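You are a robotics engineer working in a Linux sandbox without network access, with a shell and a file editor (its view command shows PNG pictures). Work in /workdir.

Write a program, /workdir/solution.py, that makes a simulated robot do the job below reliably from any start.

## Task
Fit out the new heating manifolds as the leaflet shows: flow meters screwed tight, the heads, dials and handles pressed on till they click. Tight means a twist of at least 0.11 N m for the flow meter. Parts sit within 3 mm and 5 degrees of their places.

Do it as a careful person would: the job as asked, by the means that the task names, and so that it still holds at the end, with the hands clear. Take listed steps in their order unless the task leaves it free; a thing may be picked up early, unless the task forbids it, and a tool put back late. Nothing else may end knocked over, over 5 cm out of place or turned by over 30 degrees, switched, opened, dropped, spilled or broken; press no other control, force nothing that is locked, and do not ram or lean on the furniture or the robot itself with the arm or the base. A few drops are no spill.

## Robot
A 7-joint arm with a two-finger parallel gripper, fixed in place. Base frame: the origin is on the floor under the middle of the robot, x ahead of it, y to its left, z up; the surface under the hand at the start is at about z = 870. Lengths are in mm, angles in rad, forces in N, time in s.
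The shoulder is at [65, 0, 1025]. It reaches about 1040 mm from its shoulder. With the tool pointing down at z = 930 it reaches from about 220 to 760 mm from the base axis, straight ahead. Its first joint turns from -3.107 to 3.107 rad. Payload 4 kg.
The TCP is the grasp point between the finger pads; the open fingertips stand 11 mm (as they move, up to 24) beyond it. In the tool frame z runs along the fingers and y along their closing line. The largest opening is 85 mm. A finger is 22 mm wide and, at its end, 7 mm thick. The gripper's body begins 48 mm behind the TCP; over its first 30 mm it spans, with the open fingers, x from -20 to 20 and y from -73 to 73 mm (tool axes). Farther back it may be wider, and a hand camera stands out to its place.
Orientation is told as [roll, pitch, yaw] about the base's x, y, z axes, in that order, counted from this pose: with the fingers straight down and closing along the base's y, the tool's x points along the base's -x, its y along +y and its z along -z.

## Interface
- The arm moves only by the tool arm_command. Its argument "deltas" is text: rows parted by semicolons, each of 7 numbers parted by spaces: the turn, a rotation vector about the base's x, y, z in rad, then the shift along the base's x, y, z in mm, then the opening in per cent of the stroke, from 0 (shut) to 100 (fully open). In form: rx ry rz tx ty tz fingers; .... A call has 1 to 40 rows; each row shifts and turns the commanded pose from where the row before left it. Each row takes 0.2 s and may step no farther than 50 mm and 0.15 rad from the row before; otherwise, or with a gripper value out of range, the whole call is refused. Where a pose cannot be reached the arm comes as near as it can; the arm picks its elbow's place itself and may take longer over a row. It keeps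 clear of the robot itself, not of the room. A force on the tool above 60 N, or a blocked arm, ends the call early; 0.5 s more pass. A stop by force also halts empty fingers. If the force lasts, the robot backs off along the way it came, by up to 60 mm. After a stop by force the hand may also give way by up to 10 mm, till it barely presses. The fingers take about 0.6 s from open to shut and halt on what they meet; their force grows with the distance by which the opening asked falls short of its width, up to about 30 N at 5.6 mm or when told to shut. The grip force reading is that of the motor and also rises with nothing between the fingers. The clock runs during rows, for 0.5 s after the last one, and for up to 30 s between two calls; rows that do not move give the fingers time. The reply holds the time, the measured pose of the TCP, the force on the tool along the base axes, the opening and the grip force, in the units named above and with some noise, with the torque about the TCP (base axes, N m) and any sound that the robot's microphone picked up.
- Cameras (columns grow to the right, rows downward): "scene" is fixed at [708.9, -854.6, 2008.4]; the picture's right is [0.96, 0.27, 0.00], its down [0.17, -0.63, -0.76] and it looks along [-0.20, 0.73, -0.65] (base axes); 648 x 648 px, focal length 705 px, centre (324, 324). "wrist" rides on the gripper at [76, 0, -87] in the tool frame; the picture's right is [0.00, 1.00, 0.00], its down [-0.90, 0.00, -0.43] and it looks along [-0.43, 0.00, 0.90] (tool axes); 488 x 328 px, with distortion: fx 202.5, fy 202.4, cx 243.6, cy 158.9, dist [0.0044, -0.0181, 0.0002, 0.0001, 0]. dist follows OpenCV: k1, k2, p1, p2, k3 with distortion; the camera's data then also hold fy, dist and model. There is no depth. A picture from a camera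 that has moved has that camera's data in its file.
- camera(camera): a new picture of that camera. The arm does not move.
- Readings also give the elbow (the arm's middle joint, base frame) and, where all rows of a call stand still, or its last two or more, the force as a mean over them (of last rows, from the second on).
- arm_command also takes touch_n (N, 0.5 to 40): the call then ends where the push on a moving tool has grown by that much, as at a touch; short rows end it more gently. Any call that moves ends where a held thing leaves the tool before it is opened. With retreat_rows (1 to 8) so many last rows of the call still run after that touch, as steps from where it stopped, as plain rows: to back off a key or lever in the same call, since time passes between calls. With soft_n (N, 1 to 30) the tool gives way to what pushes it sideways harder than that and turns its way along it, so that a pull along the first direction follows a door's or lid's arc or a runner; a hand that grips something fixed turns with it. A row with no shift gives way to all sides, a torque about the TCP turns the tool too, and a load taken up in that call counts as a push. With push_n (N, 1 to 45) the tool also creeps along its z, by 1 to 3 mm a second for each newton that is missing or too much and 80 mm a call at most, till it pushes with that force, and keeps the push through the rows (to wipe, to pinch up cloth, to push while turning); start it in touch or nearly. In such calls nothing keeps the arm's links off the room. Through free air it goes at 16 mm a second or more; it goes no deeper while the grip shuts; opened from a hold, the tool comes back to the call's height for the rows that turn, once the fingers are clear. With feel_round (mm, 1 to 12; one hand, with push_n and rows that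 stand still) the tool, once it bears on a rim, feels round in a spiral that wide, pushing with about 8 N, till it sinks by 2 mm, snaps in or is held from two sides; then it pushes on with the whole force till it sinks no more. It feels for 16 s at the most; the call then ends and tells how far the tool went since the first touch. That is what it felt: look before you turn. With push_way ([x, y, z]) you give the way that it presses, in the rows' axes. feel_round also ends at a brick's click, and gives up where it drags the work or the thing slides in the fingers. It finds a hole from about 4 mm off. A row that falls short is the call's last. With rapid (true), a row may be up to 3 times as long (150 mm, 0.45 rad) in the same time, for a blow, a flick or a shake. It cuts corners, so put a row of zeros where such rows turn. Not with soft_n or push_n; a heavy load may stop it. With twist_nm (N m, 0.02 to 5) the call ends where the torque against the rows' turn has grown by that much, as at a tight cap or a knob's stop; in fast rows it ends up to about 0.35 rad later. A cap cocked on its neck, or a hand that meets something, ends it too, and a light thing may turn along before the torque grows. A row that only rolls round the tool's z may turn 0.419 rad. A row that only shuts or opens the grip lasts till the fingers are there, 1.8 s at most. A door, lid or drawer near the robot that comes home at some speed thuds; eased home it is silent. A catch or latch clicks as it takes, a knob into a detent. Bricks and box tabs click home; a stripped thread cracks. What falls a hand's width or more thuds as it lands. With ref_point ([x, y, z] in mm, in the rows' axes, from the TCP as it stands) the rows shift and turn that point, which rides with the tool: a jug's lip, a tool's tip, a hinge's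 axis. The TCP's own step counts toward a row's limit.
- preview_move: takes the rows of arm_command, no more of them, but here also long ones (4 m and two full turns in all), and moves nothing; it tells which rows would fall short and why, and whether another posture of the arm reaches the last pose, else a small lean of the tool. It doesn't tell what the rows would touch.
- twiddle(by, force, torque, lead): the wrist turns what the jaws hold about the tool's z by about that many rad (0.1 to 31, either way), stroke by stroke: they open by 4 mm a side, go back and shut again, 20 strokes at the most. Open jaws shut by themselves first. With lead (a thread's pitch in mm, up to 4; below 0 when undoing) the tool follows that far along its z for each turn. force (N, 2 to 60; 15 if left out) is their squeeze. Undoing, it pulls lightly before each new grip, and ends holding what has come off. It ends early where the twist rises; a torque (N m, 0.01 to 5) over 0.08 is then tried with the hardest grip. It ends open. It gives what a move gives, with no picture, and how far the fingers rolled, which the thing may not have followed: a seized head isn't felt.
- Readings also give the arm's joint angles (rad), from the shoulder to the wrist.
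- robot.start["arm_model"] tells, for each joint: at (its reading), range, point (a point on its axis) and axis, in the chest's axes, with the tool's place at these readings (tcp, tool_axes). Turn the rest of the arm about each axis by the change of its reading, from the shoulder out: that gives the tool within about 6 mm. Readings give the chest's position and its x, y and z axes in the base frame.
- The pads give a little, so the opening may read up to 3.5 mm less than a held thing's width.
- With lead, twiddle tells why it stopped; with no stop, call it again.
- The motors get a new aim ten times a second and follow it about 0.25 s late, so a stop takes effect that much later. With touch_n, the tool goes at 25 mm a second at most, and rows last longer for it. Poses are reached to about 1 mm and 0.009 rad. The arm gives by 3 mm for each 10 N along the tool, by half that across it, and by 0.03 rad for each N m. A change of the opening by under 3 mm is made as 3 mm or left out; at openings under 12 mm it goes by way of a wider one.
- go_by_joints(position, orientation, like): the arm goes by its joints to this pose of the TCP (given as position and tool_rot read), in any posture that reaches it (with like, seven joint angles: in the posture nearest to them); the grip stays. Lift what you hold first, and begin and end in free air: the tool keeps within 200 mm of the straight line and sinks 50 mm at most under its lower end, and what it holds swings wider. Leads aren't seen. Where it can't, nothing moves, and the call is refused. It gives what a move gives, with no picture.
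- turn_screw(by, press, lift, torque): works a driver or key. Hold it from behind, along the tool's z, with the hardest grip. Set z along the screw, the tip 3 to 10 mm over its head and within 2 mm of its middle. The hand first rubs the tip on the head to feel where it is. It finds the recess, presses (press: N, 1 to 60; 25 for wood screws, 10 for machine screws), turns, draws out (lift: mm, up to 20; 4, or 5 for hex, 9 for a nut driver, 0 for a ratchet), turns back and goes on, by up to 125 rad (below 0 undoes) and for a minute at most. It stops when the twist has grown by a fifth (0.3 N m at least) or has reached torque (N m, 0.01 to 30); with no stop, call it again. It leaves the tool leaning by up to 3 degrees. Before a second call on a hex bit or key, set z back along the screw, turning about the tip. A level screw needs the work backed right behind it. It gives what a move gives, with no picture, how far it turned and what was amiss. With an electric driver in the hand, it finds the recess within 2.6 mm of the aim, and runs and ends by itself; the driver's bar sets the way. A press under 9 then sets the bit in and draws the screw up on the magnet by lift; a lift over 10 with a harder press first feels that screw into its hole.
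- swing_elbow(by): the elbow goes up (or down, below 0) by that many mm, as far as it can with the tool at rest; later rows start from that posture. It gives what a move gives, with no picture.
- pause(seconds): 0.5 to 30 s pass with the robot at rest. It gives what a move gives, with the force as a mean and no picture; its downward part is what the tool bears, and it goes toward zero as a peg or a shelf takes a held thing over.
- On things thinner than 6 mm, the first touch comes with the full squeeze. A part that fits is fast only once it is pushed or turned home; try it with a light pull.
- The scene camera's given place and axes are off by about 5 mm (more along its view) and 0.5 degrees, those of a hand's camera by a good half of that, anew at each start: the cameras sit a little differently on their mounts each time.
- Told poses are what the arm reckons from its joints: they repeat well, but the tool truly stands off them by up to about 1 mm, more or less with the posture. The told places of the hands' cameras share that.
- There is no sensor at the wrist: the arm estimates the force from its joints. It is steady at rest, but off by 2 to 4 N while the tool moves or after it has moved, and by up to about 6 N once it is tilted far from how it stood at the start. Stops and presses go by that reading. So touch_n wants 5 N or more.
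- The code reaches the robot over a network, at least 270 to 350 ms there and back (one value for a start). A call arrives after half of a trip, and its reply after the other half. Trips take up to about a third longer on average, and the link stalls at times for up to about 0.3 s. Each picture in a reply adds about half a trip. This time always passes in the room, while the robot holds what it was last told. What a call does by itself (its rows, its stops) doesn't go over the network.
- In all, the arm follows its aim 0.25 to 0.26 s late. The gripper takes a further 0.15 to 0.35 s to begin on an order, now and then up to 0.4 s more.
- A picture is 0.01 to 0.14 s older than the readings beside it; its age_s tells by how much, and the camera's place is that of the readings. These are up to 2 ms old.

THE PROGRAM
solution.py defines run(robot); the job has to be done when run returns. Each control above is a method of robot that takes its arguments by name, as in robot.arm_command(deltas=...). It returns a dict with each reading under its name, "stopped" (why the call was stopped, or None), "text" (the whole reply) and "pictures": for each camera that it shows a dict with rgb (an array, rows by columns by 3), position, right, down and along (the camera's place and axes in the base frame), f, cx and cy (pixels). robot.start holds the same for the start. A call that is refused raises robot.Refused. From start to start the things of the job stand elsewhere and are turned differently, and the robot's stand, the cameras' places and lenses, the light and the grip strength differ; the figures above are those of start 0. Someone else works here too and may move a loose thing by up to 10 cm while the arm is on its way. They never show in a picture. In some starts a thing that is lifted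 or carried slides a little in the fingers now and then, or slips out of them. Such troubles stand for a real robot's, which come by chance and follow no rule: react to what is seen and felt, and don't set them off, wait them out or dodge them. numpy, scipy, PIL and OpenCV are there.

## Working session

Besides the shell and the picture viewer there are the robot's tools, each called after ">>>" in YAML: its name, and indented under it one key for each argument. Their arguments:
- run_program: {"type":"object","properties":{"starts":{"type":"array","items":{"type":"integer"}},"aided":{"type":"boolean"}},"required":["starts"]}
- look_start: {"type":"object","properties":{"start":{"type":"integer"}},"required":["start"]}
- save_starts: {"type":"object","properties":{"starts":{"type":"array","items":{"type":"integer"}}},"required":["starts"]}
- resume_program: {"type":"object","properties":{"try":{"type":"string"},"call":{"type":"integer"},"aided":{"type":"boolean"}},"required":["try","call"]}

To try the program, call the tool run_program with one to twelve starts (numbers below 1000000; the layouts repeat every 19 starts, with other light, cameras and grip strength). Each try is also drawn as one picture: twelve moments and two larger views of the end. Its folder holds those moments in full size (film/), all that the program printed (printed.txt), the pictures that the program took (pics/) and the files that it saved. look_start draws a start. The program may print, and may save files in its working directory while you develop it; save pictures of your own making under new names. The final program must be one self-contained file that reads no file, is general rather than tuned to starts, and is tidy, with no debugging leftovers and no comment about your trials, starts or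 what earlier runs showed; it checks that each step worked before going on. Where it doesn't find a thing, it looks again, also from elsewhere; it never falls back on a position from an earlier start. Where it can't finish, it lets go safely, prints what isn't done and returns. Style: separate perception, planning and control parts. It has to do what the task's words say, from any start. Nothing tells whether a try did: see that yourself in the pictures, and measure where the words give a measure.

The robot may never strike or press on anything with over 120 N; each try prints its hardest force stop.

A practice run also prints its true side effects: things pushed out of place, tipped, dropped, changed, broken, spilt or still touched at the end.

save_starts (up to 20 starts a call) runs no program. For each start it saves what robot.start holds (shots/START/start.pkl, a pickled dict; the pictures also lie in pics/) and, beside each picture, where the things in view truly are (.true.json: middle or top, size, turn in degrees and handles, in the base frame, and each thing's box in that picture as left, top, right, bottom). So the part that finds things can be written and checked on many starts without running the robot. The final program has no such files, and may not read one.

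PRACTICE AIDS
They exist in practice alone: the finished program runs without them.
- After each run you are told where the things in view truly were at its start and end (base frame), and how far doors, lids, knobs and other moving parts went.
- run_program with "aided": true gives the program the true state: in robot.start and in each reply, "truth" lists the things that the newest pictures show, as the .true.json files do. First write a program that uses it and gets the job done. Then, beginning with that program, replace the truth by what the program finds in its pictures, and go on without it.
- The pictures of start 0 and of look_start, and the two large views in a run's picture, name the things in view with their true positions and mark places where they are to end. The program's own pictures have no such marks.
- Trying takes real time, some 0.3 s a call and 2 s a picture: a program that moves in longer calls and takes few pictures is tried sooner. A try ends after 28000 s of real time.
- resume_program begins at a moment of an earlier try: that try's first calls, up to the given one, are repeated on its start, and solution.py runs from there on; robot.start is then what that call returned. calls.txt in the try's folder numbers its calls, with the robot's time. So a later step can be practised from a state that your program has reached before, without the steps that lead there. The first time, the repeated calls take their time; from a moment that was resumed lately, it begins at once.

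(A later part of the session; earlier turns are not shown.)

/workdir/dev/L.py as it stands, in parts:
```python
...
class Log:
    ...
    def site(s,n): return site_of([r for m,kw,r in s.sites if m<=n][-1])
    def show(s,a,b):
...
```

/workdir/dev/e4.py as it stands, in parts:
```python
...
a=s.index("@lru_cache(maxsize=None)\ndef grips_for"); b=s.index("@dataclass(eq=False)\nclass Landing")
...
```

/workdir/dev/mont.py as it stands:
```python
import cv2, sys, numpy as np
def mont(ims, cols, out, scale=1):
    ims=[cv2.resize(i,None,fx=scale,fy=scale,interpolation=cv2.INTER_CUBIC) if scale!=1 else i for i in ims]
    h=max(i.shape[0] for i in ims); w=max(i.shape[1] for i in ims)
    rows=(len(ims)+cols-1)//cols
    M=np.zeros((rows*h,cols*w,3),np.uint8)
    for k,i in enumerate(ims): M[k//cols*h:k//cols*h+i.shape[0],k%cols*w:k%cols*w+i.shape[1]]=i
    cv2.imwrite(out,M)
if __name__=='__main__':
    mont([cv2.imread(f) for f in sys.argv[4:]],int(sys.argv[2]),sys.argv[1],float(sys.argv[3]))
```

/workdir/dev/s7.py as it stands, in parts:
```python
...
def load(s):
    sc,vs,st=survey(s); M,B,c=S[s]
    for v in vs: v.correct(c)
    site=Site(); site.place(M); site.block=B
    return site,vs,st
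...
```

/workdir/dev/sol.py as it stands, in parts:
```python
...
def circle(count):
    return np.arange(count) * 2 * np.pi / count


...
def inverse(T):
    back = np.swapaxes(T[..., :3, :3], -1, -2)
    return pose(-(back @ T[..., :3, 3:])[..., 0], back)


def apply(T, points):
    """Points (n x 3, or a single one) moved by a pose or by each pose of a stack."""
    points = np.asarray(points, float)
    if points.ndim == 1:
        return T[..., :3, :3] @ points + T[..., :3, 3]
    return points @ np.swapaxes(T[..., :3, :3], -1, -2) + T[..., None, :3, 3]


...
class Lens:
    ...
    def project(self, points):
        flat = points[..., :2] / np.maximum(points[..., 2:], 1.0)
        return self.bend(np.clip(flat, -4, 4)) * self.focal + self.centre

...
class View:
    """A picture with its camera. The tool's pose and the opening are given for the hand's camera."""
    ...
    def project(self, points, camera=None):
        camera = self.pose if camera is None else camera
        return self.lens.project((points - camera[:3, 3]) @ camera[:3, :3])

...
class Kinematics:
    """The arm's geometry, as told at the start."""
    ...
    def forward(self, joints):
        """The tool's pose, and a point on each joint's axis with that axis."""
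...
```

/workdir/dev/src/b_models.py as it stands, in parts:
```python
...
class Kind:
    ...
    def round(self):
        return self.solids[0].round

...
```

```bash
cd /workdir/runs; cat > /workdir/dev/tr.sh <<'E'
#!/bin/bash
# usage: tr.sh dir [width]
cut -c1-${2:-150} $1/trace.txt | grep -B1 "TROUBLE\|MOVED\|FELT\|ROUND\|SEARCH\|PUT\|REPLAN\|False\|NONE\|DRAG\|THUMB\|CRASH\|END" | grep -v "^--"
E
chmod +x /workdir/dev/tr.sh; /workdir/dev/tr.sh 017_start10 | tail -42 | head -30; echo; cut -c1-150 017_start0/trace.txt | sed -n '/fit0 \[42, -183\]/,$p' | head -48
```

```text
862 2182s   TROUBLE in advance Trouble the red handle is hard to get at; others go first at [151, -341, 124] []
868 2189s plan red handle[230,-386,8] t90 m0.81 TRUE[2.4,-0.8,0.0] t90 c21.4 w22/27 sl135 lean45 -> flat90 [70, -514] 0.3s
868 2189s   DRAG [-60.   0.   0.] 2.1s
882 2224s   TROUBLE in advance Trouble the red handle is not where it was at [146, -372, 126] []
885 2229s plan red handle[231,-385,8] t90 m0.91 TRUE[2.3,-1.2,0.0] t90 NONE 0.2s
885 2229s   TROUBLE in advance Trouble the red handle is hard to get at; others go first at [152, -341, 124] []
891 2236s plan red handle[231,-385,8] t90 m0.85 TRUE[2.8,-1.0,0.0] t90 NONE 0.2s
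891 2236s   DRAG [-60.   0.   0.] 2.0s
905 2270s   TROUBLE in advance Trouble the red handle is not where it was at [147, -373, 126] []
918 2295s   seat 14 True TRUE[2.1,0.8,0.1] t0
922 2308s plan red handle[232,-385,8] t90 m0.82 TRUE[1.7,-1.2,0.0] t90 NONE 0.1s
922 2308s   TROUBLE in advance Trouble the red handle is hard to get at; others go first at [152, -341, 124] []
928 2314s plan red handle[231,-385,8] t90 m0.78 TRUE[2.0,-1.6,-0.0] t90 NONE 0.2s
928 2314s   DRAG [-60.   0.   0.] 2.1s
942 2349s   TROUBLE in advance Trouble the red handle is not where it was at [147, -371, 126] []
945 2354s plan red handle[231,-385,8] t90 m0.89 TRUE[2.4,-0.5,0.0] t90 NONE 0.2s
945 2354s   TROUBLE in advance Trouble the red handle is hard to get at; others go first at [151, -341, 124] []
951 2361s plan red handle[231,-385,8] t90 m0.83 TRUE[2.8,-0.5,0.0] t90 NONE 0.2s
951 2361s   DRAG [-60.   0.   0.] 1.8s
965 2394s   TROUBLE in advance Trouble the red handle is not where it was at [147, -372, 126] []
968 2400s plan red handle[232,-385,8] t90 m0.90 TRUE[1.8,-0.7,0.0] t90 NONE 0.1s
968 2400s   TROUBLE in advance Trouble the red handle is hard to get at; others go first at [152, -340, 124] []
974 2406s plan red handle[231,-385,8] t90 m0.86 TRUE[2.2,-0.6,0.0] t90 NONE 0.2s
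974 2406s   DRAG [-60.   0.   0.] 2.0s
988 2439s   TROUBLE in advance Trouble the red handle is not where it was at [147, -370, 126] []
991 2444s plan red handle[232,-385,8] t90 m0.92 TRUE[2.3,-0.5,0.0] t90 NONE 0.1s
991 2444s   TROUBLE in advance Trouble the red handle is hard to get at; others go first at [152, -340, 124] []
997 2450s plan red handle[232,-385,8] t90 m0.88 TRUE[2.9,-0.7,0.0] t90 NONE 0.1s
997 2450s   DRAG [-60.   0.   0.] 2.1s
1011 2485s   TROUBLE in advance Trouble the red handle is not where it was at [147, -371, 126] []

143 307s plan insert[-41,390,19] t0 m0.93 TRUE[-2.9,0.9,0.0] t0 c1.3 w22/38 sl0 lean0 -> fit0 [42, -183] 1.4s
149 318s   TROUBLE in advance Trouble no way through the air at [-40, 363, 126] ['take', 'reach_for']
167 337s plan insert[-41,390,20] t3 m0.85 TRUE[-2.8,0.6,-1.6] t0 c1.3 w22/38 sl0 lean3 -> fit0 [42, -183] 1.2s
175 352s   TROUBLE in advance Trouble no way through the air at [-49, 389, 126] ['take', 'reach_for']
187 366s plan insert[-42,391,19] t0 m0.84 TRUE[-1.2,0.9,-0.0] t0 c1.2 w22/38 sl0 lean0 -> fit0 [42, -183] 1.2s
194 378s   TROUBLE in advance Trouble no way through the air at [-48, 389, 128] ['take', 'reach_for']
213 399s plan insert[-41,390,19] t0 m0.71 TRUE[-2.8,0.5,-0.0] t0 c1.2 w22/38 sl0 lean0 -> fit0 [42, -183] 1.2s
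221 415s   TROUBLE in advance Trouble no way through the air at [-32, 371, 131] ['take', 'reach_for']
226 420s plan insert[-45,361,11] t79 m0.80 TRUE[-1.2,0.3,-0.5] t79 c9.6 w22/38 sl75 lean4 -> flat79 [-48, 447] 1.2s
232 429s   TROUBLE in advance Trouble no way through the air at [-44, 423, 131] ['take', 'reach_for']
247 447s plan insert[-41,391,21] t4 m0.82 TRUE[-2.5,0.7,-1.8] t0 c1.2 w22/38 sl0 lean4 -> fit0 [42, -183] 1.1s
253 460s   reach TRUE[2.3,-1.6,3.1] t0 short 1.1
261 478s   inhand MOVED [-0.3 -0.2  2.8] [ -0. -10.  -0.] m0.61 TRUE[1.9,-0.2,3.5] t5
263 482s   lowered 15.9 
264 490s   FELT : it sank and bears again, or is h 
267 494s   seat 2 True TRUE[-0.2,1.1,-1.7] t0
273 506s plan insert[-45,361,11] t79 m0.74 TRUE[-0.9,0.6,-0.5] t79 c7.6 w22/38 sl60 lean19 -> hole0 [-75, 167] 0.7s
280 523s   reach TRUE[-1.0,0.5,0.2] t79 short 0.5
288 533s   TROUBLE in advance Trouble no way through the air at [-57, 332, 138] ['carry', 'approach']
288 533s   PUT ASIDE
288 533s   REPLAN hole [-75, 167, 11]
315 569s plan insert[-46,316,37] t79 m0.76 TRUE[-0.6,0.1,-1.1] t78 c4.3 w22/38 sl15 lean64 -> fit0 [42, -233] 0.9s
321 577s   TROUBLE in advance Trouble no way through the air at [16, 320, 146] ['take', 'reach_for']
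340 584s plan insert[-46,316,37] t79 m0.81 TRUE[-1.0,-0.2,-1.2] t78 c4.3 w22/38 sl15 lean64 -> fit0 [42, -233] 0.9s
346 596s   TROUBLE in advance Trouble no way through the air at [12, 290, 138] ['take', 'reach_for']
363 598s plan insert[-46,315,37] t79 m0.79 TRUE[-1.4,0.1,-1.2] t78 c4.3 w22/38 sl15 lean64 -> fit0 [42, -233] 0.9s
367 607s   TROUBLE in advance Trouble no way through the air at [-39, 254, 135] ['take', 'reach_for']
384 609s plan insert[-46,315,37] t79 m0.81 TRUE[-1.5,0.1,-1.2] t78 c4.3 w22/38 sl15 lean64 -> fit0 [42, -233] 0.8s
388 617s   TROUBLE in advance Trouble no way through the air at [-39, 254, 135] ['take', 'reach_for']
405 620s plan insert[-46,315,37] t79 m0.74 TRUE[-1.3,0.1,-1.2] t78 c4.3 w22/38 sl15 lean64 -> fit0 [42, -233] 0.9s
409 628s   TROUBLE in advance Trouble no way through the air at [-39, 254, 135] ['take', 'reach_for']
426 630s plan insert[-46,315,37] t79 m0.81 TRUE[-1.3,0.1,-1.2] t78 c4.3 w22/38 sl15 lean64 -> fit0 [42, -233] 0.9s
430 638s   TROUBLE in advance Trouble no way through the air at [-39, 254, 135] ['take', 'reach_for']
447 640s plan insert[-46,315,37] t79 m0.79 TRUE[-1.4,0.1,-1.2] t78 c4.3 w22/38 sl15 lean64 -> fit0 [42, -233] 0.9s
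451 649s   TROUBLE in advance Trouble no way through the air at [-39, 254, 135] ['take', 'reach_for']
468 651s plan insert[-46,315,37] t79 m0.78 TRUE[-1.4,0.1,-1.2] t78 c4.3 w22/38 sl15 lean64 -> fit0 [42, -233] 0.9s
472 659s   TROUBLE in advance Trouble no way through the air at [-39, 254, 135] ['take', 'reach_for']
489 662s plan insert[-46,315,37] t79 m0.75 TRUE[-1.2,0.1,-1.2] t78 c4.3 w22/38 sl15 lean64 -> fit0 [42, -233] 0.9s
493 670s   TROUBLE in advance Trouble no way through the air at [-39, 254, 135] ['take', 'reach_for']
498 680s   TROUBLE in advance Trouble the valve insert is not where it was at [157, 184, 142] []
503 689s plan insert[-46,315,37] t79 m0.74 TRUE[-1.1,0.7,-1.2] t78 c4.3 w22/38 sl15 lean64 -> fit0 [42, -233] 0.9s
509 697s   TROUBLE in advance Trouble no way through the air at [-112, 319, 151] ['take', 'reach_for']
529 713s plan insert[-46,315,37] t79 m0.77 TRUE[-0.9,0.3,-1.2] t78 c4.3 w22/38 sl15 lean64 -> fit0 [42, -233] 1.0s
534 720s   TROUBLE in advance Trouble no way through the air at [-110, 316, 150] ['take', 'reach_for']
546 735s plan insert[-46,316,37] t79 m0.71 TRUE[-0.8,0.2,-1.2] t78 c4.3 w22/38 sl15 lean64 -> fit0 [42, -233] 0.9s
551 742s   TROUBLE in advance Trouble no way through the air at [4, 301, 149] ['take', 'reach_for']
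568 744s plan insert[-46,315,37] t79 m0.80 TRUE[-1.3,-0.0,-1.2] t78 c4.3 w22/38 sl15 lean64 -> fit0 [42, -233] 0.9s
573 756s   TROUBLE in advance Trouble no way through the air at [-13, 250, 135] ['take', 'reach_for']
```

```bash
cd /workdir/dev; export OMP_NUM_THREADS=1; python - <<'E'
from L import *
np.set_printoptions(suppress=True,linewidth=170)
L=Log('17_0'); print(np.array(L.start['arm_model']['range']).round(2).tolist())
def sh(a,b):
  for n in range(a,b):
    name,kw,r=L.calls[n]
    if name=='go_by_joints': print(n,np.round(kw['like'],2),np.round(kw['position']), r[:60] if isinstance(r,str) else np.round(r['joint angles'],2))
sh(140,170); print(); sh(315,326)
L=Log('17_10'); L.show(868,882)
E
for s in 12 17 14 5 11 1; do echo "== $s"; grep -c "no way" ../runs/017_start$s/trace.txt;  grep -A3 DRAG ../runs/017_start$s/trace.txt | cut -c1-130; done
```

```text
[[-3.05, 3.05], [-2.2, 2.2], [-3.05, 3.05], [0.03, 2.53], [-3.05, 3.05], [-2.04, 2.04], [-3.05, 3.05]]
141 [ 0.96  0.25 -0.07  1.58 -0.15  1.48  0.2 ] [ 206.  332. 1052.] [ 0.94  0.25 -0.1   1.57 -0.14  1.48  0.2 ]
142 [ 1.62  0.39  0.    1.55 -0.15  1.06  0.81] [ -9. 494. 996.] [ 1.6   0.39 -0.03  1.55 -0.14  1.06  0.8 ]
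145 [ 1.64  0.44 -0.02  1.46 -0.11  1.13 -0.04] [-18. 505. 997.] [ 1.63  0.44 -0.05  1.47 -0.09  1.12 -0.05]
146 [ 1.68  0.49 -0.01  1.37 -0.07  1.21 -0.87] [-28. 516. 997.] [ 1.69  0.49 -0.01  1.37 -0.07  1.2  -0.87]
147 [ 1.73  0.55 -0.01  1.28 -0.04  1.28 -1.71] [-38. 525. 997.] refused it found no way there; nothing moved
148 [ 1.72  0.53 -0.01  1.31 -0.05  1.26 -1.43] [-35. 523. 997.] refused it found no way there; nothing moved
149 [ 1.71  0.52 -0.01  1.33 -0.06  1.24 -1.21] [-32. 520. 997.] refused it found no way there; nothing moved
150 [ 1.91  0.39  0.    1.56  0.15  1.06 -0.79] [-70. 480. 996.] refused it found no way there; nothing moved
151 [ 1.91  0.39  0.    1.56  0.15  1.06 -0.79] [-70. 480. 996.] refused it found no way there; nothing moved
152 [ 1.91  0.39  0.    1.56  0.15  1.06 -0.79] [-70. 480. 996.] refused it found no way there; nothing moved
153 [ 1.84  0.46  0.    1.36 -0.03  1.36 -0.64] [ -78.  459. 1014.] refused it found no way there; nothing moved
154 [ 1.84  0.46  0.    1.36 -0.03  1.36 -0.64] [ -78.  459. 1014.] refused it found no way there; nothing moved
155 [ 1.84  0.46  0.    1.36 -0.03  1.36 -0.64] [ -78.  459. 1014.] refused it found no way there; nothing moved
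156 [ 1.79  0.44  0.    1.4  -0.01  1.36 -0.21] [ -47.  453. 1014.] refused it found no way there; nothing moved
157 [ 1.74  0.47 -0.    1.38 -0.04  1.28 -0.54] [ -40.  485. 1005.] refused it found no way there; nothing moved
158 [ 1.74  0.47 -0.    1.38 -0.04  1.28 -0.54] [ -40.  485. 1005.] refused it found no way there; nothing moved
159 [ 1.72  0.47 -0.    1.38 -0.03  1.28 -0.32] [ -23.  488. 1004.] refused it found no way there; nothing moved
160 [ 1.72  0.47 -0.    1.38 -0.03  1.28 -0.32] [ -23.  488. 1004.] refused it found no way there; nothing moved
161 [ 1.7   0.48 -0.01  1.38 -0.05  1.24 -0.6 ] [ -26.  502. 1000.] refused it found no way there; nothing moved
162 [ 1.63  0.48 -0.    1.39 -0.13  1.19  0.19] [-11. 514. 996.] [ 1.6   0.49 -0.04  1.39 -0.11  1.2   0.18]
163 [ 1.57  0.47  0.    1.42 -0.2   1.18  1.26] [  5. 513. 996.] [ 1.54  0.48 -0.04  1.42 -0.18  1.18  1.24]
165 [ 1.78  0.67  0.07  0.99 -0.03  1.59  0.89] [ -35.  531. 1020.] [ 1.77  0.67  0.04  0.99 -0.02  1.59  0.88]
166 [1.92 0.82 0.   0.89 0.32 1.83 0.51] [-26. 502. 999.] [ 1.91  0.82 -0.02  0.89  0.33  1.83  0.5 ]
169 [ 1.86  0.77 -0.06  0.91  0.17  1.82  0.22] [ -56.  487. 1005.] [ 1.88  0.77 -0.02  0.91  0.15  1.82  0.24]

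318 [2.04 0.8  0.23 0.97 0.32 1.74 0.73] [   5.  511. 1004.] refused it found no way there; nothing moved
319 [1.88 0.81 0.04 0.89 0.44 1.8  1.27] [  41.  525. 1017.] [1.9  0.81 0.08 0.89 0.42 1.8  1.29]
320 [1.96 0.83 0.14 0.89 0.47 1.85 0.77] [  43.  518. 1026.] refused it found no way there; nothing moved
321 [1.96 0.84 0.22 0.85 0.36 1.84 0.97] [  37.  524. 1024.] refused it found no way there; nothing moved
322 [1.64 0.63 0.   1.16 0.15 1.56 1.51] [ 72. 496. 997.] [ 1.61  0.63 -0.06  1.16  0.19  1.56  1.48]
325 [1.93 0.42 0.   1.54 0.55 1.14 1.74] [  22.  511. 1017.] refused it found no way there; nothing moved
868 camera 
869 arm_co {} [ 147.8 -374.7  128.8] z [ 0.18  0.41 -0.89] F [0.1, 0.3, -0.4] w 0.0 {"joints allow a turn about the tool's z of": [3.316, -4.189]}
870 go_by_ {} [ 171.2 -372.3  139.4] z [ 0.28  0.42 -0.86] F [-0.1, -0.5, -0.8] w 0.0 {}
871 go_by_ {} [ 192.3 -373.2  152.3] z [ 0.38  0.41 -0.83] F [0.8, 0.0, -0.8] w 0.0 {}
872 go_by_ {} [ 214.5 -390.5  130.5] z [ 0.41  0.4  -0.82] F [0.6, 1.7, -1.0] w 0.0 {}
873 arm_co {} [ 213.3 -390.3   61.5] z [ 0.41  0.41 -0.82] F [0.9, -0.6, 0.2] w 0.0 {"joints allow a turn about the tool's z of": [1.047, -6.283]}
874 arm_co {'touch_n': 7.0} [ 213.2 -390.5   40. ] z [ 0.41  0.4  -0.82] F [0.1, -0.2, -0.1] w 0.0 {'stopped': "stopped in row 12: the force on the tool changed by as much as was asked; the commanded pose now lies on the row's line, as far along as 
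875 arm_co {'touch_n': 15} [ 152.9 -389.9   40.4] z [ 0.41  0.4  -0.82] F [0.6, -0.1, 0.8] w 0.0 {"joints allow a turn about the tool's z of": [1.222, -6.283]}
876 arm_co {} [ 153.1 -390.8   64.9] z [ 0.41  0.4  -0.82] F [0.2, 0.0, -0.3] w 0.0 {"joints allow a turn about the tool's z of": [1.047, -6.283]}
877 arm_co {} [ 153.  -390.1  135.7] z [ 0.41  0.4  -0.82] F [0.2, 1.6, -0.2] w 0.0 {"joints allow a turn about the tool's z of": [0.873, -6.283]}
878 go_by_ {} [ 139.4 -337.3  151.1] z [ 0.18  0.21 -0.96] F [1.0, 0.4, -0.2] w 0.0 {}
879 go_by_ {} [ 138.3 -310.5  131.1] z [-0.02  0.05 -1.  ] F [1.6, -0.4, 1.1] w 0.0 {}
880 camera 
881 go_by_ {} [ 145.8 -371.9  125.7] z [ 0.21  0.19 -0.96] F [-0.4, 0.5, -1.2] w 0.0 {}
882 camera 
== 12
0
103 231s   DRAG [10.  0.  0.] 4.7s
120 272s plan meter[4,13,27] t99 m0.83 TRUE[-1.3,1.1,-1.0] t99 c21.8 w68/84 sl90 lean13 -> flat98 [-72, -440] 0.7s
120 272s   DRAG [ 0. 70.  0.] 6.2s
133 308s plan blue handle[100,-295,7] t90 m0.91 TRUE[-0.5,1.1,-0.0] t90 NONE 0.1s
133 308s   DRAG [10.  0.  0.] 4.9s
148 346s   TROUBLE in advance Trouble the flow meter is not where it was at [-41, 108, 130] []
150 350s plan meter[-10,28,27] t99 m0.77 TRUE[-1.4,0.5,-1.1] t99 NONE 0.5s
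150 350s   TROUBLE in advance Trouble the flow meter is hard to get at; others go first at [-67, 7, 125] []
--
156 359s   DRAG [18. 68.  0.] 8.5s
171 397s   TROUBLE in advance Trouble the flow meter is not where it was at [-50, 80, 126] []
174 401s plan meter[-9,54,27] t99 m0.85 TRUE[-1.1,0.2,-1.1] t98 NONE 0.5s
174 401s   TROUBLE in advance Trouble the flow meter is hard to get at; others go first at [-66, 34, 124] []
--
180 410s   DRAG [13. 48.  0.] 7.7s
195 446s   TROUBLE in advance Trouble the flow meter is not where it was at [-54, 87, 126] []
198 451s plan meter[-8,54,27] t98 m0.78 TRUE[-1.9,0.8,-1.1] t95 NONE 0.5s
198 451s   TROUBLE in advance Trouble the flow meter is hard to get at; others go first at [-65, 33, 124] []
--
204 460s   DRAG [13. 48.  0.] 7.5s
217 494s   TROUBLE in advance Trouble the flow meter is not where it was at [-52, 92, 126] []
220 498s plan meter[-8,54,27] t98 m0.84 TRUE[-1.7,0.3,-1.1] t95 NONE 0.5s
220 498s   TROUBLE in advance Trouble the flow meter is hard to get at; others go first at [-66, 73, 124] []
--
699 1794s   DRAG [13. 48.  0.] 7.6s
714 1834s   TROUBLE in advance Trouble the flow meter is not where it was at [-29, 147, 134] []
716 1839s plan meter[3,69,27] t98 m0.93 TRUE[-1.0,0.1,-1.1] t99 c20.8 w68/73 sl90 lean13 -> flat98 [8, -460] 1.2s
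716 1839s   TROUBLE in advance Trouble the flow meter is hard to get at; others go first at [-27, 143, 151] []
--
721 1848s   DRAG [ 0. 10.  0.] 7.5s
736 1887s plan meter[0,76,25] t91 m0.91 TRUE[-0.8,0.4,-0.8] t90 c14.8 w68/77 sl90 lean1 -> flat98 [8, -460] 2.4s
744 1908s   reach TRUE[-0.6,-0.6,0.3] t90 short 0.7
751 1922s   inhand same m0.77 TRUE[-0.6,-0.5,-0.7] t99
--
956 2450s   DRAG [26. 15.  0.] 3.7s
972 2490s   TROUBLE in advance Trouble the blue handle is not where it was at [71, -305, 142] []
974 2494s plan blue handle[102,-295,7] t90 m0.92 TRUE[-0.1,0.6,-0.0] t90 NONE 0.1s
974 2494s   TROUBLE in advance Trouble the blue handle is hard to get at; others go first at [46, -352, 131] []
--
978 2498s   DRAG [26. 15.  0.] 3.9s
994 2540s   TROUBLE in advance Trouble the blue handle is not where it was at [72, -304, 142] []
996 2544s plan blue handle[103,-294,7] t90 m0.94 TRUE[0.2,1.1,-0.0] t90 NONE 0.1s
996 2544s   TROUBLE in advance Trouble the blue handle is hard to get at; others go first at [47, -352, 131] []
--
1000 2549s   DRAG [19. -5.  0.] 4.3s
1017 2592s plan blue handle[102,-295,7] t90 m0.90 TRUE[-0.4,0.8,-0.0] t90 NONE 0.1s
1017 2592s   DRAG [19. -5.  0.] 4.1s
1033 2631s plan blue handle[103,-295,7] t90 m0.86 TRUE[0.1,1.0,-0.0] t90 NONE 0.1s
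1033 2631s   DRAG [19. -5.  0.] 4.0s
1048 2671s plan blue handle[103,-295,7] t90 m0.87 TRUE[-0.1,0.9,-0.0] t90 c16.7 w54/59 sl90 lean0 -> flat90 [28, -426] 0.3s
1055 2684s   reach TRUE[0.5,-0.8,0.0] t90 short 0.4
1062 2701s   inhand same m0.86 TRUE[-1.6,0.5,-0.1] t90
== 17
0
153 344s   DRAG [ 8. 29.  0.] 5.3s
168 376s   TROUBLE in advance Trouble the flow meter is not where it was at [-53, 35, 126] []
172 381s plan meter[-2,25,27] t99 m0.85 TRUE[0.8,0.4,-0.2] t98 NONE 0.5s
172 381s   TROUBLE in advance Trouble the flow meter is hard to get at; others go first at [-63, 24, 125] []
--
179 390s   DRAG [ 0. 30.  0.] 5.5s
195 422s   TROUBLE in advance Trouble the flow meter is not where it was at [-58, 39, 126] []
199 428s plan meter[-3,27,27] t99 m0.85 TRUE[0.2,-0.6,-0.2] t98 NONE 0.5s
199 428s   TROUBLE in advance Trouble the flow meter is hard to get at; others go first at [-63, 25, 125] []
--
206 437s   DRAG [ 0. 30.  0.] 5.1s
222 469s   TROUBLE in advance Trouble the flow meter is not where it was at [-60, 39, 126] []
226 474s plan meter[-4,23,27] t98 m0.87 TRUE[0.7,0.4,-0.2] t96 NONE 0.5s
226 474s   TROUBLE in advance Trouble the flow meter is hard to get at; others go first at [-65, 22, 124] []
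--
233 483s   DRAG [ 8. 29.  0.] 4.3s
249 513s   TROUBLE in advance Trouble the flow meter is not where it was at [-54, 35, 126] []
253 520s plan meter[-2,26,27] t91 m0.89 TRUE[0.6,0.0,-1.2] t90 c16.0 w67/83 sl90 lean1 -> flat98 [172, -140] 2.0s
259 532s   reach TRUE[0.7,-0.1,0.7] t90 short 0.8
== 14
0
126 278s   DRAG None 1.5s
133 295s   reach TRUE[-0.5,0.3,1.0] t99 short 0.4
139 305s   inhand same m0.77 TRUE[-0.5,0.3,1.2] t98
141 311s   lowered 0.1 
== 5
0
== 11
0
== 1
0
```

```bash
cd /workdir/dev; export OMP_NUM_THREADS=1; python - <<'E'
from L import *
np.set_printoptions(suppress=True,linewidth=170)
L=Log('17_0'); kin=Kinematics(L.start); site=L.site(143); Mi=inverse(site.manifold)
seen=set(); out=[]
for n,(name,kw,r) in L.calls.items():
    if name=='go_by_joints':
        q=np.array(kw['like']); T,P,A=kin.forward(q); p=apply(Mi,T[:3,3])
        key=(tuple((p/25).round()),tuple((q/0.3).round()),isinstance(r,str))
        if key in seen or (p[1]<330 and not isinstance(r,str)): continue
        seen.add(key)
        cam=apply(Mi@T,(90,0,-100)); 
        out.append((isinstance(r,str),n,p.round(),cam.round(),apply(Mi,P[5]).round(),np.round(kw['orientation'],2),q[[0,6]].round(2)))
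for o in sorted(out,key=lambda o:(o[0],o[2][1]))[:75]: print(*o)
E
```

```text
False 1291 [ 11. 330. 142.] [-77. 420. 189.] [-51. 474. 409.] [-0.29 -0.46  0.22] [1.88 1.47]
False 284 [-57. 331. 129.] [ -3. 331. 252.] [-97. 478. 398.] [ 0.32  0.41 -2.97] [ 1.98 -1.79]
False 142 [-41. 333. 125.] [-42. 402. 241.] [-41. 274. 429.] [ 0.    0.19 -0.78] [1.62 0.81]
False 1292 [  3. 333. 145.] [-68. 442. 180.] [-73. 484. 404.] [-0.1  -0.57 -0.13] [1.96 1.15]
False 163 [-18. 337. 125.] [-45. 400. 241.] [  5. 282. 429.] [ 0.    0.19 -0.38] [1.57 1.26]
False 313 [ 13. 337. 140.] [-34. 450. 195.] [-32. 454. 423.] [-0.01 -0.42 -0.38] [1.79 0.93]
False 297 [-81. 343. 155.] [-13. 322. 270.] [-67. 464. 440.] [ 0.32  0.25 -3.12] [ 1.87 -1.88]
False 1085 [ 84. 343. 121.] [  2. 423. 193.] [ 24. 402. 419.] [-0.   -0.28  0.01] [1.69 1.43]
False 312 [  7. 345. 151.] [ 34. 455. 224.] [-34. 445. 442.] [ 0.27 -0.23 -1.26] [1.78 0.09]
False 145 [-40. 348. 126.] [ 23. 397. 233.] [-37. 302. 432.] [-0.11  0.1  -1.56] [ 1.64 -0.04]
False 311 [-42. 348. 137.] [ 40. 411. 223.] [-37. 424. 437.] [ 0.22 -0.12 -1.91] [ 1.77 -0.57]
False 162 [-29. 350. 125.] [ 25. 411. 232.] [-15. 308. 431.] [-0.11  0.09 -1.36] [1.63 0.19]
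False 166 [-48. 352. 127.] [-62. 478. 172.] [-83. 497. 398.] [ 0.1  -0.5  -0.76] [1.92 0.51]
False 216 [-22. 352. 142.] [ 53. 409. 238.] [-53. 440. 437.] [ 0.31  0.01 -2.04] [ 1.83 -0.74]
False 302 [-92. 353. 131.] [ 11. 348. 217.] [-40. 402. 432.] [ 0.2  -0.13 -2.59] [ 1.78 -1.22]
False 215 [-19. 356. 135.] [  6. 472. 199.] [-55. 473. 419.] [ 0.27 -0.31 -1.22] [1.86 0.11]
False 1266 [-63. 359. 179.] [ 11. 317. 283.] [-29. 423. 480.] [ 0.23  0.07 -3.14] [ 1.87 -1.71]
False 1262 [-78. 360. 139.] [ 41. 329. 192.] [ 66. 387. 411.] [ 0.3  -0.4  -2.85] [ 1.62 -1.29]
False 212 [-18. 361. 127.] [-68. 477. 172.] [-60. 504. 398.] [-0.09 -0.5  -0.31] [1.89 0.95]
False 218 [-27. 361. 136.] [ 54. 369. 243.] [-49. 428. 437.] [ 0.2   0.11 -2.52] [ 1.81 -1.22]
False 169 [-79. 362. 133.] [-56. 480. 193.] [-68. 476. 421.] [ 0.05 -0.38 -1.03] [1.86 0.22]
False 514 [-74. 362. 139.] [ 19. 384. 233.] [-63. 454. 434.] [ 0.3  -0.01 -2.44] [ 1.86 -1.15]
False 146 [-40. 363. 126.] [ 52. 354. 224.] [-35. 331. 434.] [-0.1  -0.01 -2.34] [ 1.68 -0.87]
False 272 [-40. 369. 126.] [-76. 240. 137.] [-95. 164. 351.] [ 0.01 -0.76  2.07] [ 1.53 -1.57]
False 519 [-83. 369. 139.] [ 15. 347. 229.] [-37. 402. 444.] [ 0.15 -0.1  -2.73] [ 1.77 -1.35]
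False 219 [-32. 371. 131.] [ 34. 331. 241.] [-46. 416. 437.] [ 0.09  0.13 -3.01] [ 1.8  -1.69]
False 1259 [-11. 372. 132.] [-41. 265. 208.] [  0. 291. 430.] [ 0.13 -0.23  1.97] [ 1.59 -2.66]
False 1261 [-46. 372. 127.] [ 11. 280. 206.] [ 37. 342. 424.] [ 0.22 -0.19  2.71] [ 1.6  -1.97]
False 170 [-67. 373. 128.] [ 19. 431. 214.] [-60. 455. 426.] [ 0.24 -0.12 -2.  ] [ 1.85 -0.7 ]
False 298 [-86. 377. 126.] [  0. 315. 208.] [ -9. 382. 426.] [ 0.19 -0.16  3.12] [ 1.71 -1.69]
False 165 [-34. 379. 149.] [-51. 475. 241.] [-16. 408. 456.] [-0.08 -0.08 -0.53] [1.78 0.89]
False 211 [ 16. 380. 144.] [-39. 483. 211.] [-15. 475. 437.] [-0.08 -0.32 -0.24] [1.8  1.11]
False 210 [ 14. 383. 128.] [-59. 443. 224.] [ 33. 436. 433.] [-0.18 -0.03  0.29] [1.69 1.7 ]
False 171 [-55. 384. 126.] [ 20. 350. 233.] [-54. 433. 432.] [ 0.14  0.09 -2.95] [ 1.83 -1.65]
False 1089 [ 41. 385. 126.] [ -8. 460. 226.] [ 41. 385. 435.] [-0.   -0.   -0.21] [1.65 1.29]
False 173 [-49. 389. 127.] [ -7. 321. 235.] [-50. 422. 434.] [0.05 0.1  2.85] [ 1.81 -2.12]
False 191 [-54. 389. 133.] [ 18. 459. 222.] [ -1. 387. 438.] [-0.14 -0.1  -1.45] [ 1.71 -0.  ]
False 189 [-65. 390. 149.] [ 47. 423. 217.] [ 40. 378. 440.] [-0.18 -0.3  -1.91] [ 1.67 -0.41]
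False 193 [-48. 390. 128.] [ -4. 472. 225.] [-22. 389. 437.] [-0.08 -0.03 -1.2 ] [1.74 0.22]
False 208 [ 16. 392. 125.] [-53. 391. 241.] [ 75. 392. 429.] [-0.    0.19  0.8 ] [1.61 2.32]
False 276 [-44. 392. 132.] [-45. 339. 255.] [-41. 492. 424.] [-0.    0.33  2.33] [ 1.86 -2.65]
False 207 [-16. 394. 128.] [-51. 469. 233.] [ 28. 394. 434.] [-0.12  0.08 -0.21] [1.67 1.26]
False 246 [-67. 398. 137.] [-10. 493. 214.] [-71. 487. 434.] [ 0.2  -0.21 -1.52] [ 1.9  -0.24]
False 186 [-72. 413. 129.] [ 46. 365. 174.] [ 72. 371. 400.] [ 0.08 -0.5  -2.81] [ 1.59 -1.21]
False 245 [-59. 417. 133.] [ 30. 447. 229.] [-61. 495. 432.] [ 0.26 -0.01 -2.31] [ 1.89 -1.04]
False 24 [150. 419. 169.] [150. 458. 298.] [152. 286. 448.] [ 0.    0.44 -0.78] [1.4  1.02]
False 275 [-68. 421. 152.] [-55. 295. 195.] [-52. 271. 422.] [ 0.01 -0.51  2.45] [ 1.66 -2.06]
False 231 [-44. 422. 131.] [ 24. 361. 229.] [-44. 415. 440.] [-0.02 -0.01 -3.08] [ 1.81 -1.72]
False 185 [-76. 425. 150.] [ 30. 373. 214.] [ 34. 407. 439.] [ 0.15 -0.34 -2.94] [ 1.7  -1.44]
False 229 [-44. 430. 132.] [  1. 348. 229.] [-44. 419. 441.] [-0.02 -0.03  2.88] [ 1.81 -2.05]
False 184 [-58. 434. 132.] [  5. 364. 228.] [ -0. 459. 435.] [ 0.21 -0.02  2.88] [ 1.79 -2.03]
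False 244 [-51. 434. 129.] [ 15. 396. 240.] [-51. 503. 430.] [ 0.16  0.16 -3.1 ] [ 1.88 -1.84]
False 225 [-45. 442. 134.] [-43. 347. 229.] [-44. 425. 443.] [-0.   -0.06  2.37] [ 1.81 -2.58]
False 182 [-42. 448. 127.] [-41. 379. 242.] [-42. 508. 430.] [-0.    0.19  2.37] [ 1.87 -2.63]
False 271 [-94. 458. 138.] [-77. 330. 176.] [-44. 301. 400.] [ 0.16 -0.54  2.36] [ 1.66 -2.08]
True 1015 [ 68.  52. 247.] [113. 170. 294.] [-47. 307. 379.] [ 1.13  0.05 -1.96] [ 1.89 -0.62]
True 958 [ 78.  91. 304.] [ 57. 223. 312.] [-10. 297. 517.] [ 0.36 -0.74 -0.89] [1.81 0.95]
True 822 [-20. 104. 225.] [ 35. 220. 265.] [-66. 317. 445.] [ 0.72 -0.35 -1.77] [ 1.87 -0.17]
True 1020 [106. 122. 183.] [104. 237. 251.] [-61. 252. 408.] [ 0.75 -0.05 -1.4 ] [ 1.75 -0.18]
True 821 [-33. 127. 203.] [ -4. 257. 221.] [-98. 350. 407.] [ 0.68 -0.56 -1.5 ] [1.98 0.05]
True 957 [ 45. 131. 257.] [ 12. 262. 257.] [-50. 344. 461.] [ 0.28 -0.82 -0.74] [1.93 0.9 ]
True 1018 [ 97. 156. 158.] [ 95. 275. 220.] [-76. 303. 368.] [ 0.82 -0.07 -1.43] [ 1.87 -0.31]
True 956 [-83. 181. 143.] [-149.  295.  115.] [-217.  413.  298.] [-0.   -1.05 -0.26] [2.3  0.73]
True 1503 [-99. 185. 186.] [-26. 267. 263.] [-135.  453.  337.] [ 1.03  0.33 -2.41] [ 2.22 -1.2 ]
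True 875 [-20. 204. 135.] [  9. 334. 159.] [-118.  433.  320.] [ 0.86 -0.42 -1.62] [ 2.06 -0.24]
True 878 [-20. 205. 140.] [  9. 334. 163.] [-118.  433.  325.] [ 0.86 -0.42 -1.62] [ 2.06 -0.23]
True 879 [ -6. 207. 141.] [ 37. 328. 180.] [-97. 433. 331.] [ 0.88 -0.25 -1.78] [ 2.   -0.43]
True 1397 [-49. 212. 202.] [  1. 320. 264.] [-100.  373.  461.] [ 0.53 -0.24 -1.66] [ 2.07 -0.18]
True 1496 [ 10. 221. 207.] [ 74. 224. 326.] [-63. 251. 506.] [ 0.08  0.25 -2.43] [ 1.75 -0.94]
True 408 [-44. 241. 131.] [-11. 359. 187.] [-51. 374. 411.] [ 0.21 -0.39 -1.23] [1.82 0.19]
True 572 [-18. 241. 145.] [ 47. 341. 208.] [-15. 375. 424.] [ 0.33 -0.31 -1.63] [ 1.9  -0.03]
True 1529 [-49. 244. 130.] [-100.  359.  178.] [-148.  356.  401.] [ 0.23 -0.45 -0.55] [1.91 0.57]
True 1458 [-33. 245. 128.] [-88. 338. 208.] [-105.  278.  428.] [ 0.18 -0.19 -0.41] [1.75 0.88]
True 1399 [-30. 246. 129.] [ -5. 364. 188.] [-31. 365. 415.] [ 0.12 -0.38 -1.09] [1.8  0.36]
True 590 [-56. 250. 132.] [-124.  349.  193.] [-191.  301.  406.] [ 0.38 -0.31 -0.5 ] [1.96 0.49]
```

View /workdir/start0/pics/000_scene.png

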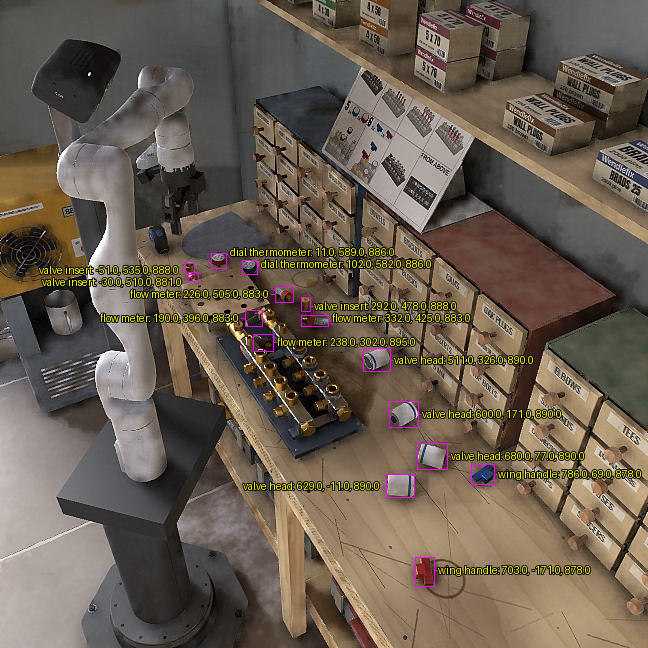

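```bash
cd /workdir/dev; export OMP_NUM_THREADS=1; python - <<'E'
from data import *
ims=[]
for s in (0,1,4,8,10,12):
    st=pickle.load(open(f'/workdir/shots/{s}/start.pkl','rb')); p=st['pictures']['scene']; v=View(p)
    print(s,np.round(p['position']),np.round(st['joint angles'],2))
    im=np.ascontiguousarray(v.rgb[...,::-1]); 
    for z in (870,1025,1300,1600):
        u=v.project(np.array([65,0,z],float)); cv2.circle(im,tuple(int(a) for a in u),3,(0,255,0),-1)
    ims.append(im)
mont(ims,3,'/workdir/dev/a.png')
print(st.keys(), st['arm_model'].keys())
E
```

```text
0 [ 709. -855. 2008.] [ 1.63  0.14  0.03  1.34 -0.    1.65  1.53]
1 [ -207. -1176.  1816.] [ 1.94 -0.4   1.27  1.43  0.39  1.82  2.55]
4 [  -47. -1166.  1872.] [ 1.88 -0.46  1.22  1.46  0.44  1.82  2.57]
8 [ -17.  816. 2105.] [ 2.18 -0.6   1.35  1.42  0.6   1.82  2.43]
10 [  86.  887. 1650.] [-0.5   0.44 -1.18  1.33  0.41  1.62  2.53]
12 [  -53. -1285.  2158.] [-0.06  0.28 -0.7   1.36  0.18  1.56  2.53]
dict_keys(['stopped', 'text', 'time', 'position', 'tool_rot', 'ft_force', 'torque', 'grip_width', 'finger_force', 'joint angles', 'elbow', 'chest position', 'chest axes', 'pictures', 'arm_model']) dict_keys(['at', 'range', 'point', 'axis', 'slides', 'tcp', 'tool_axes'])
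```

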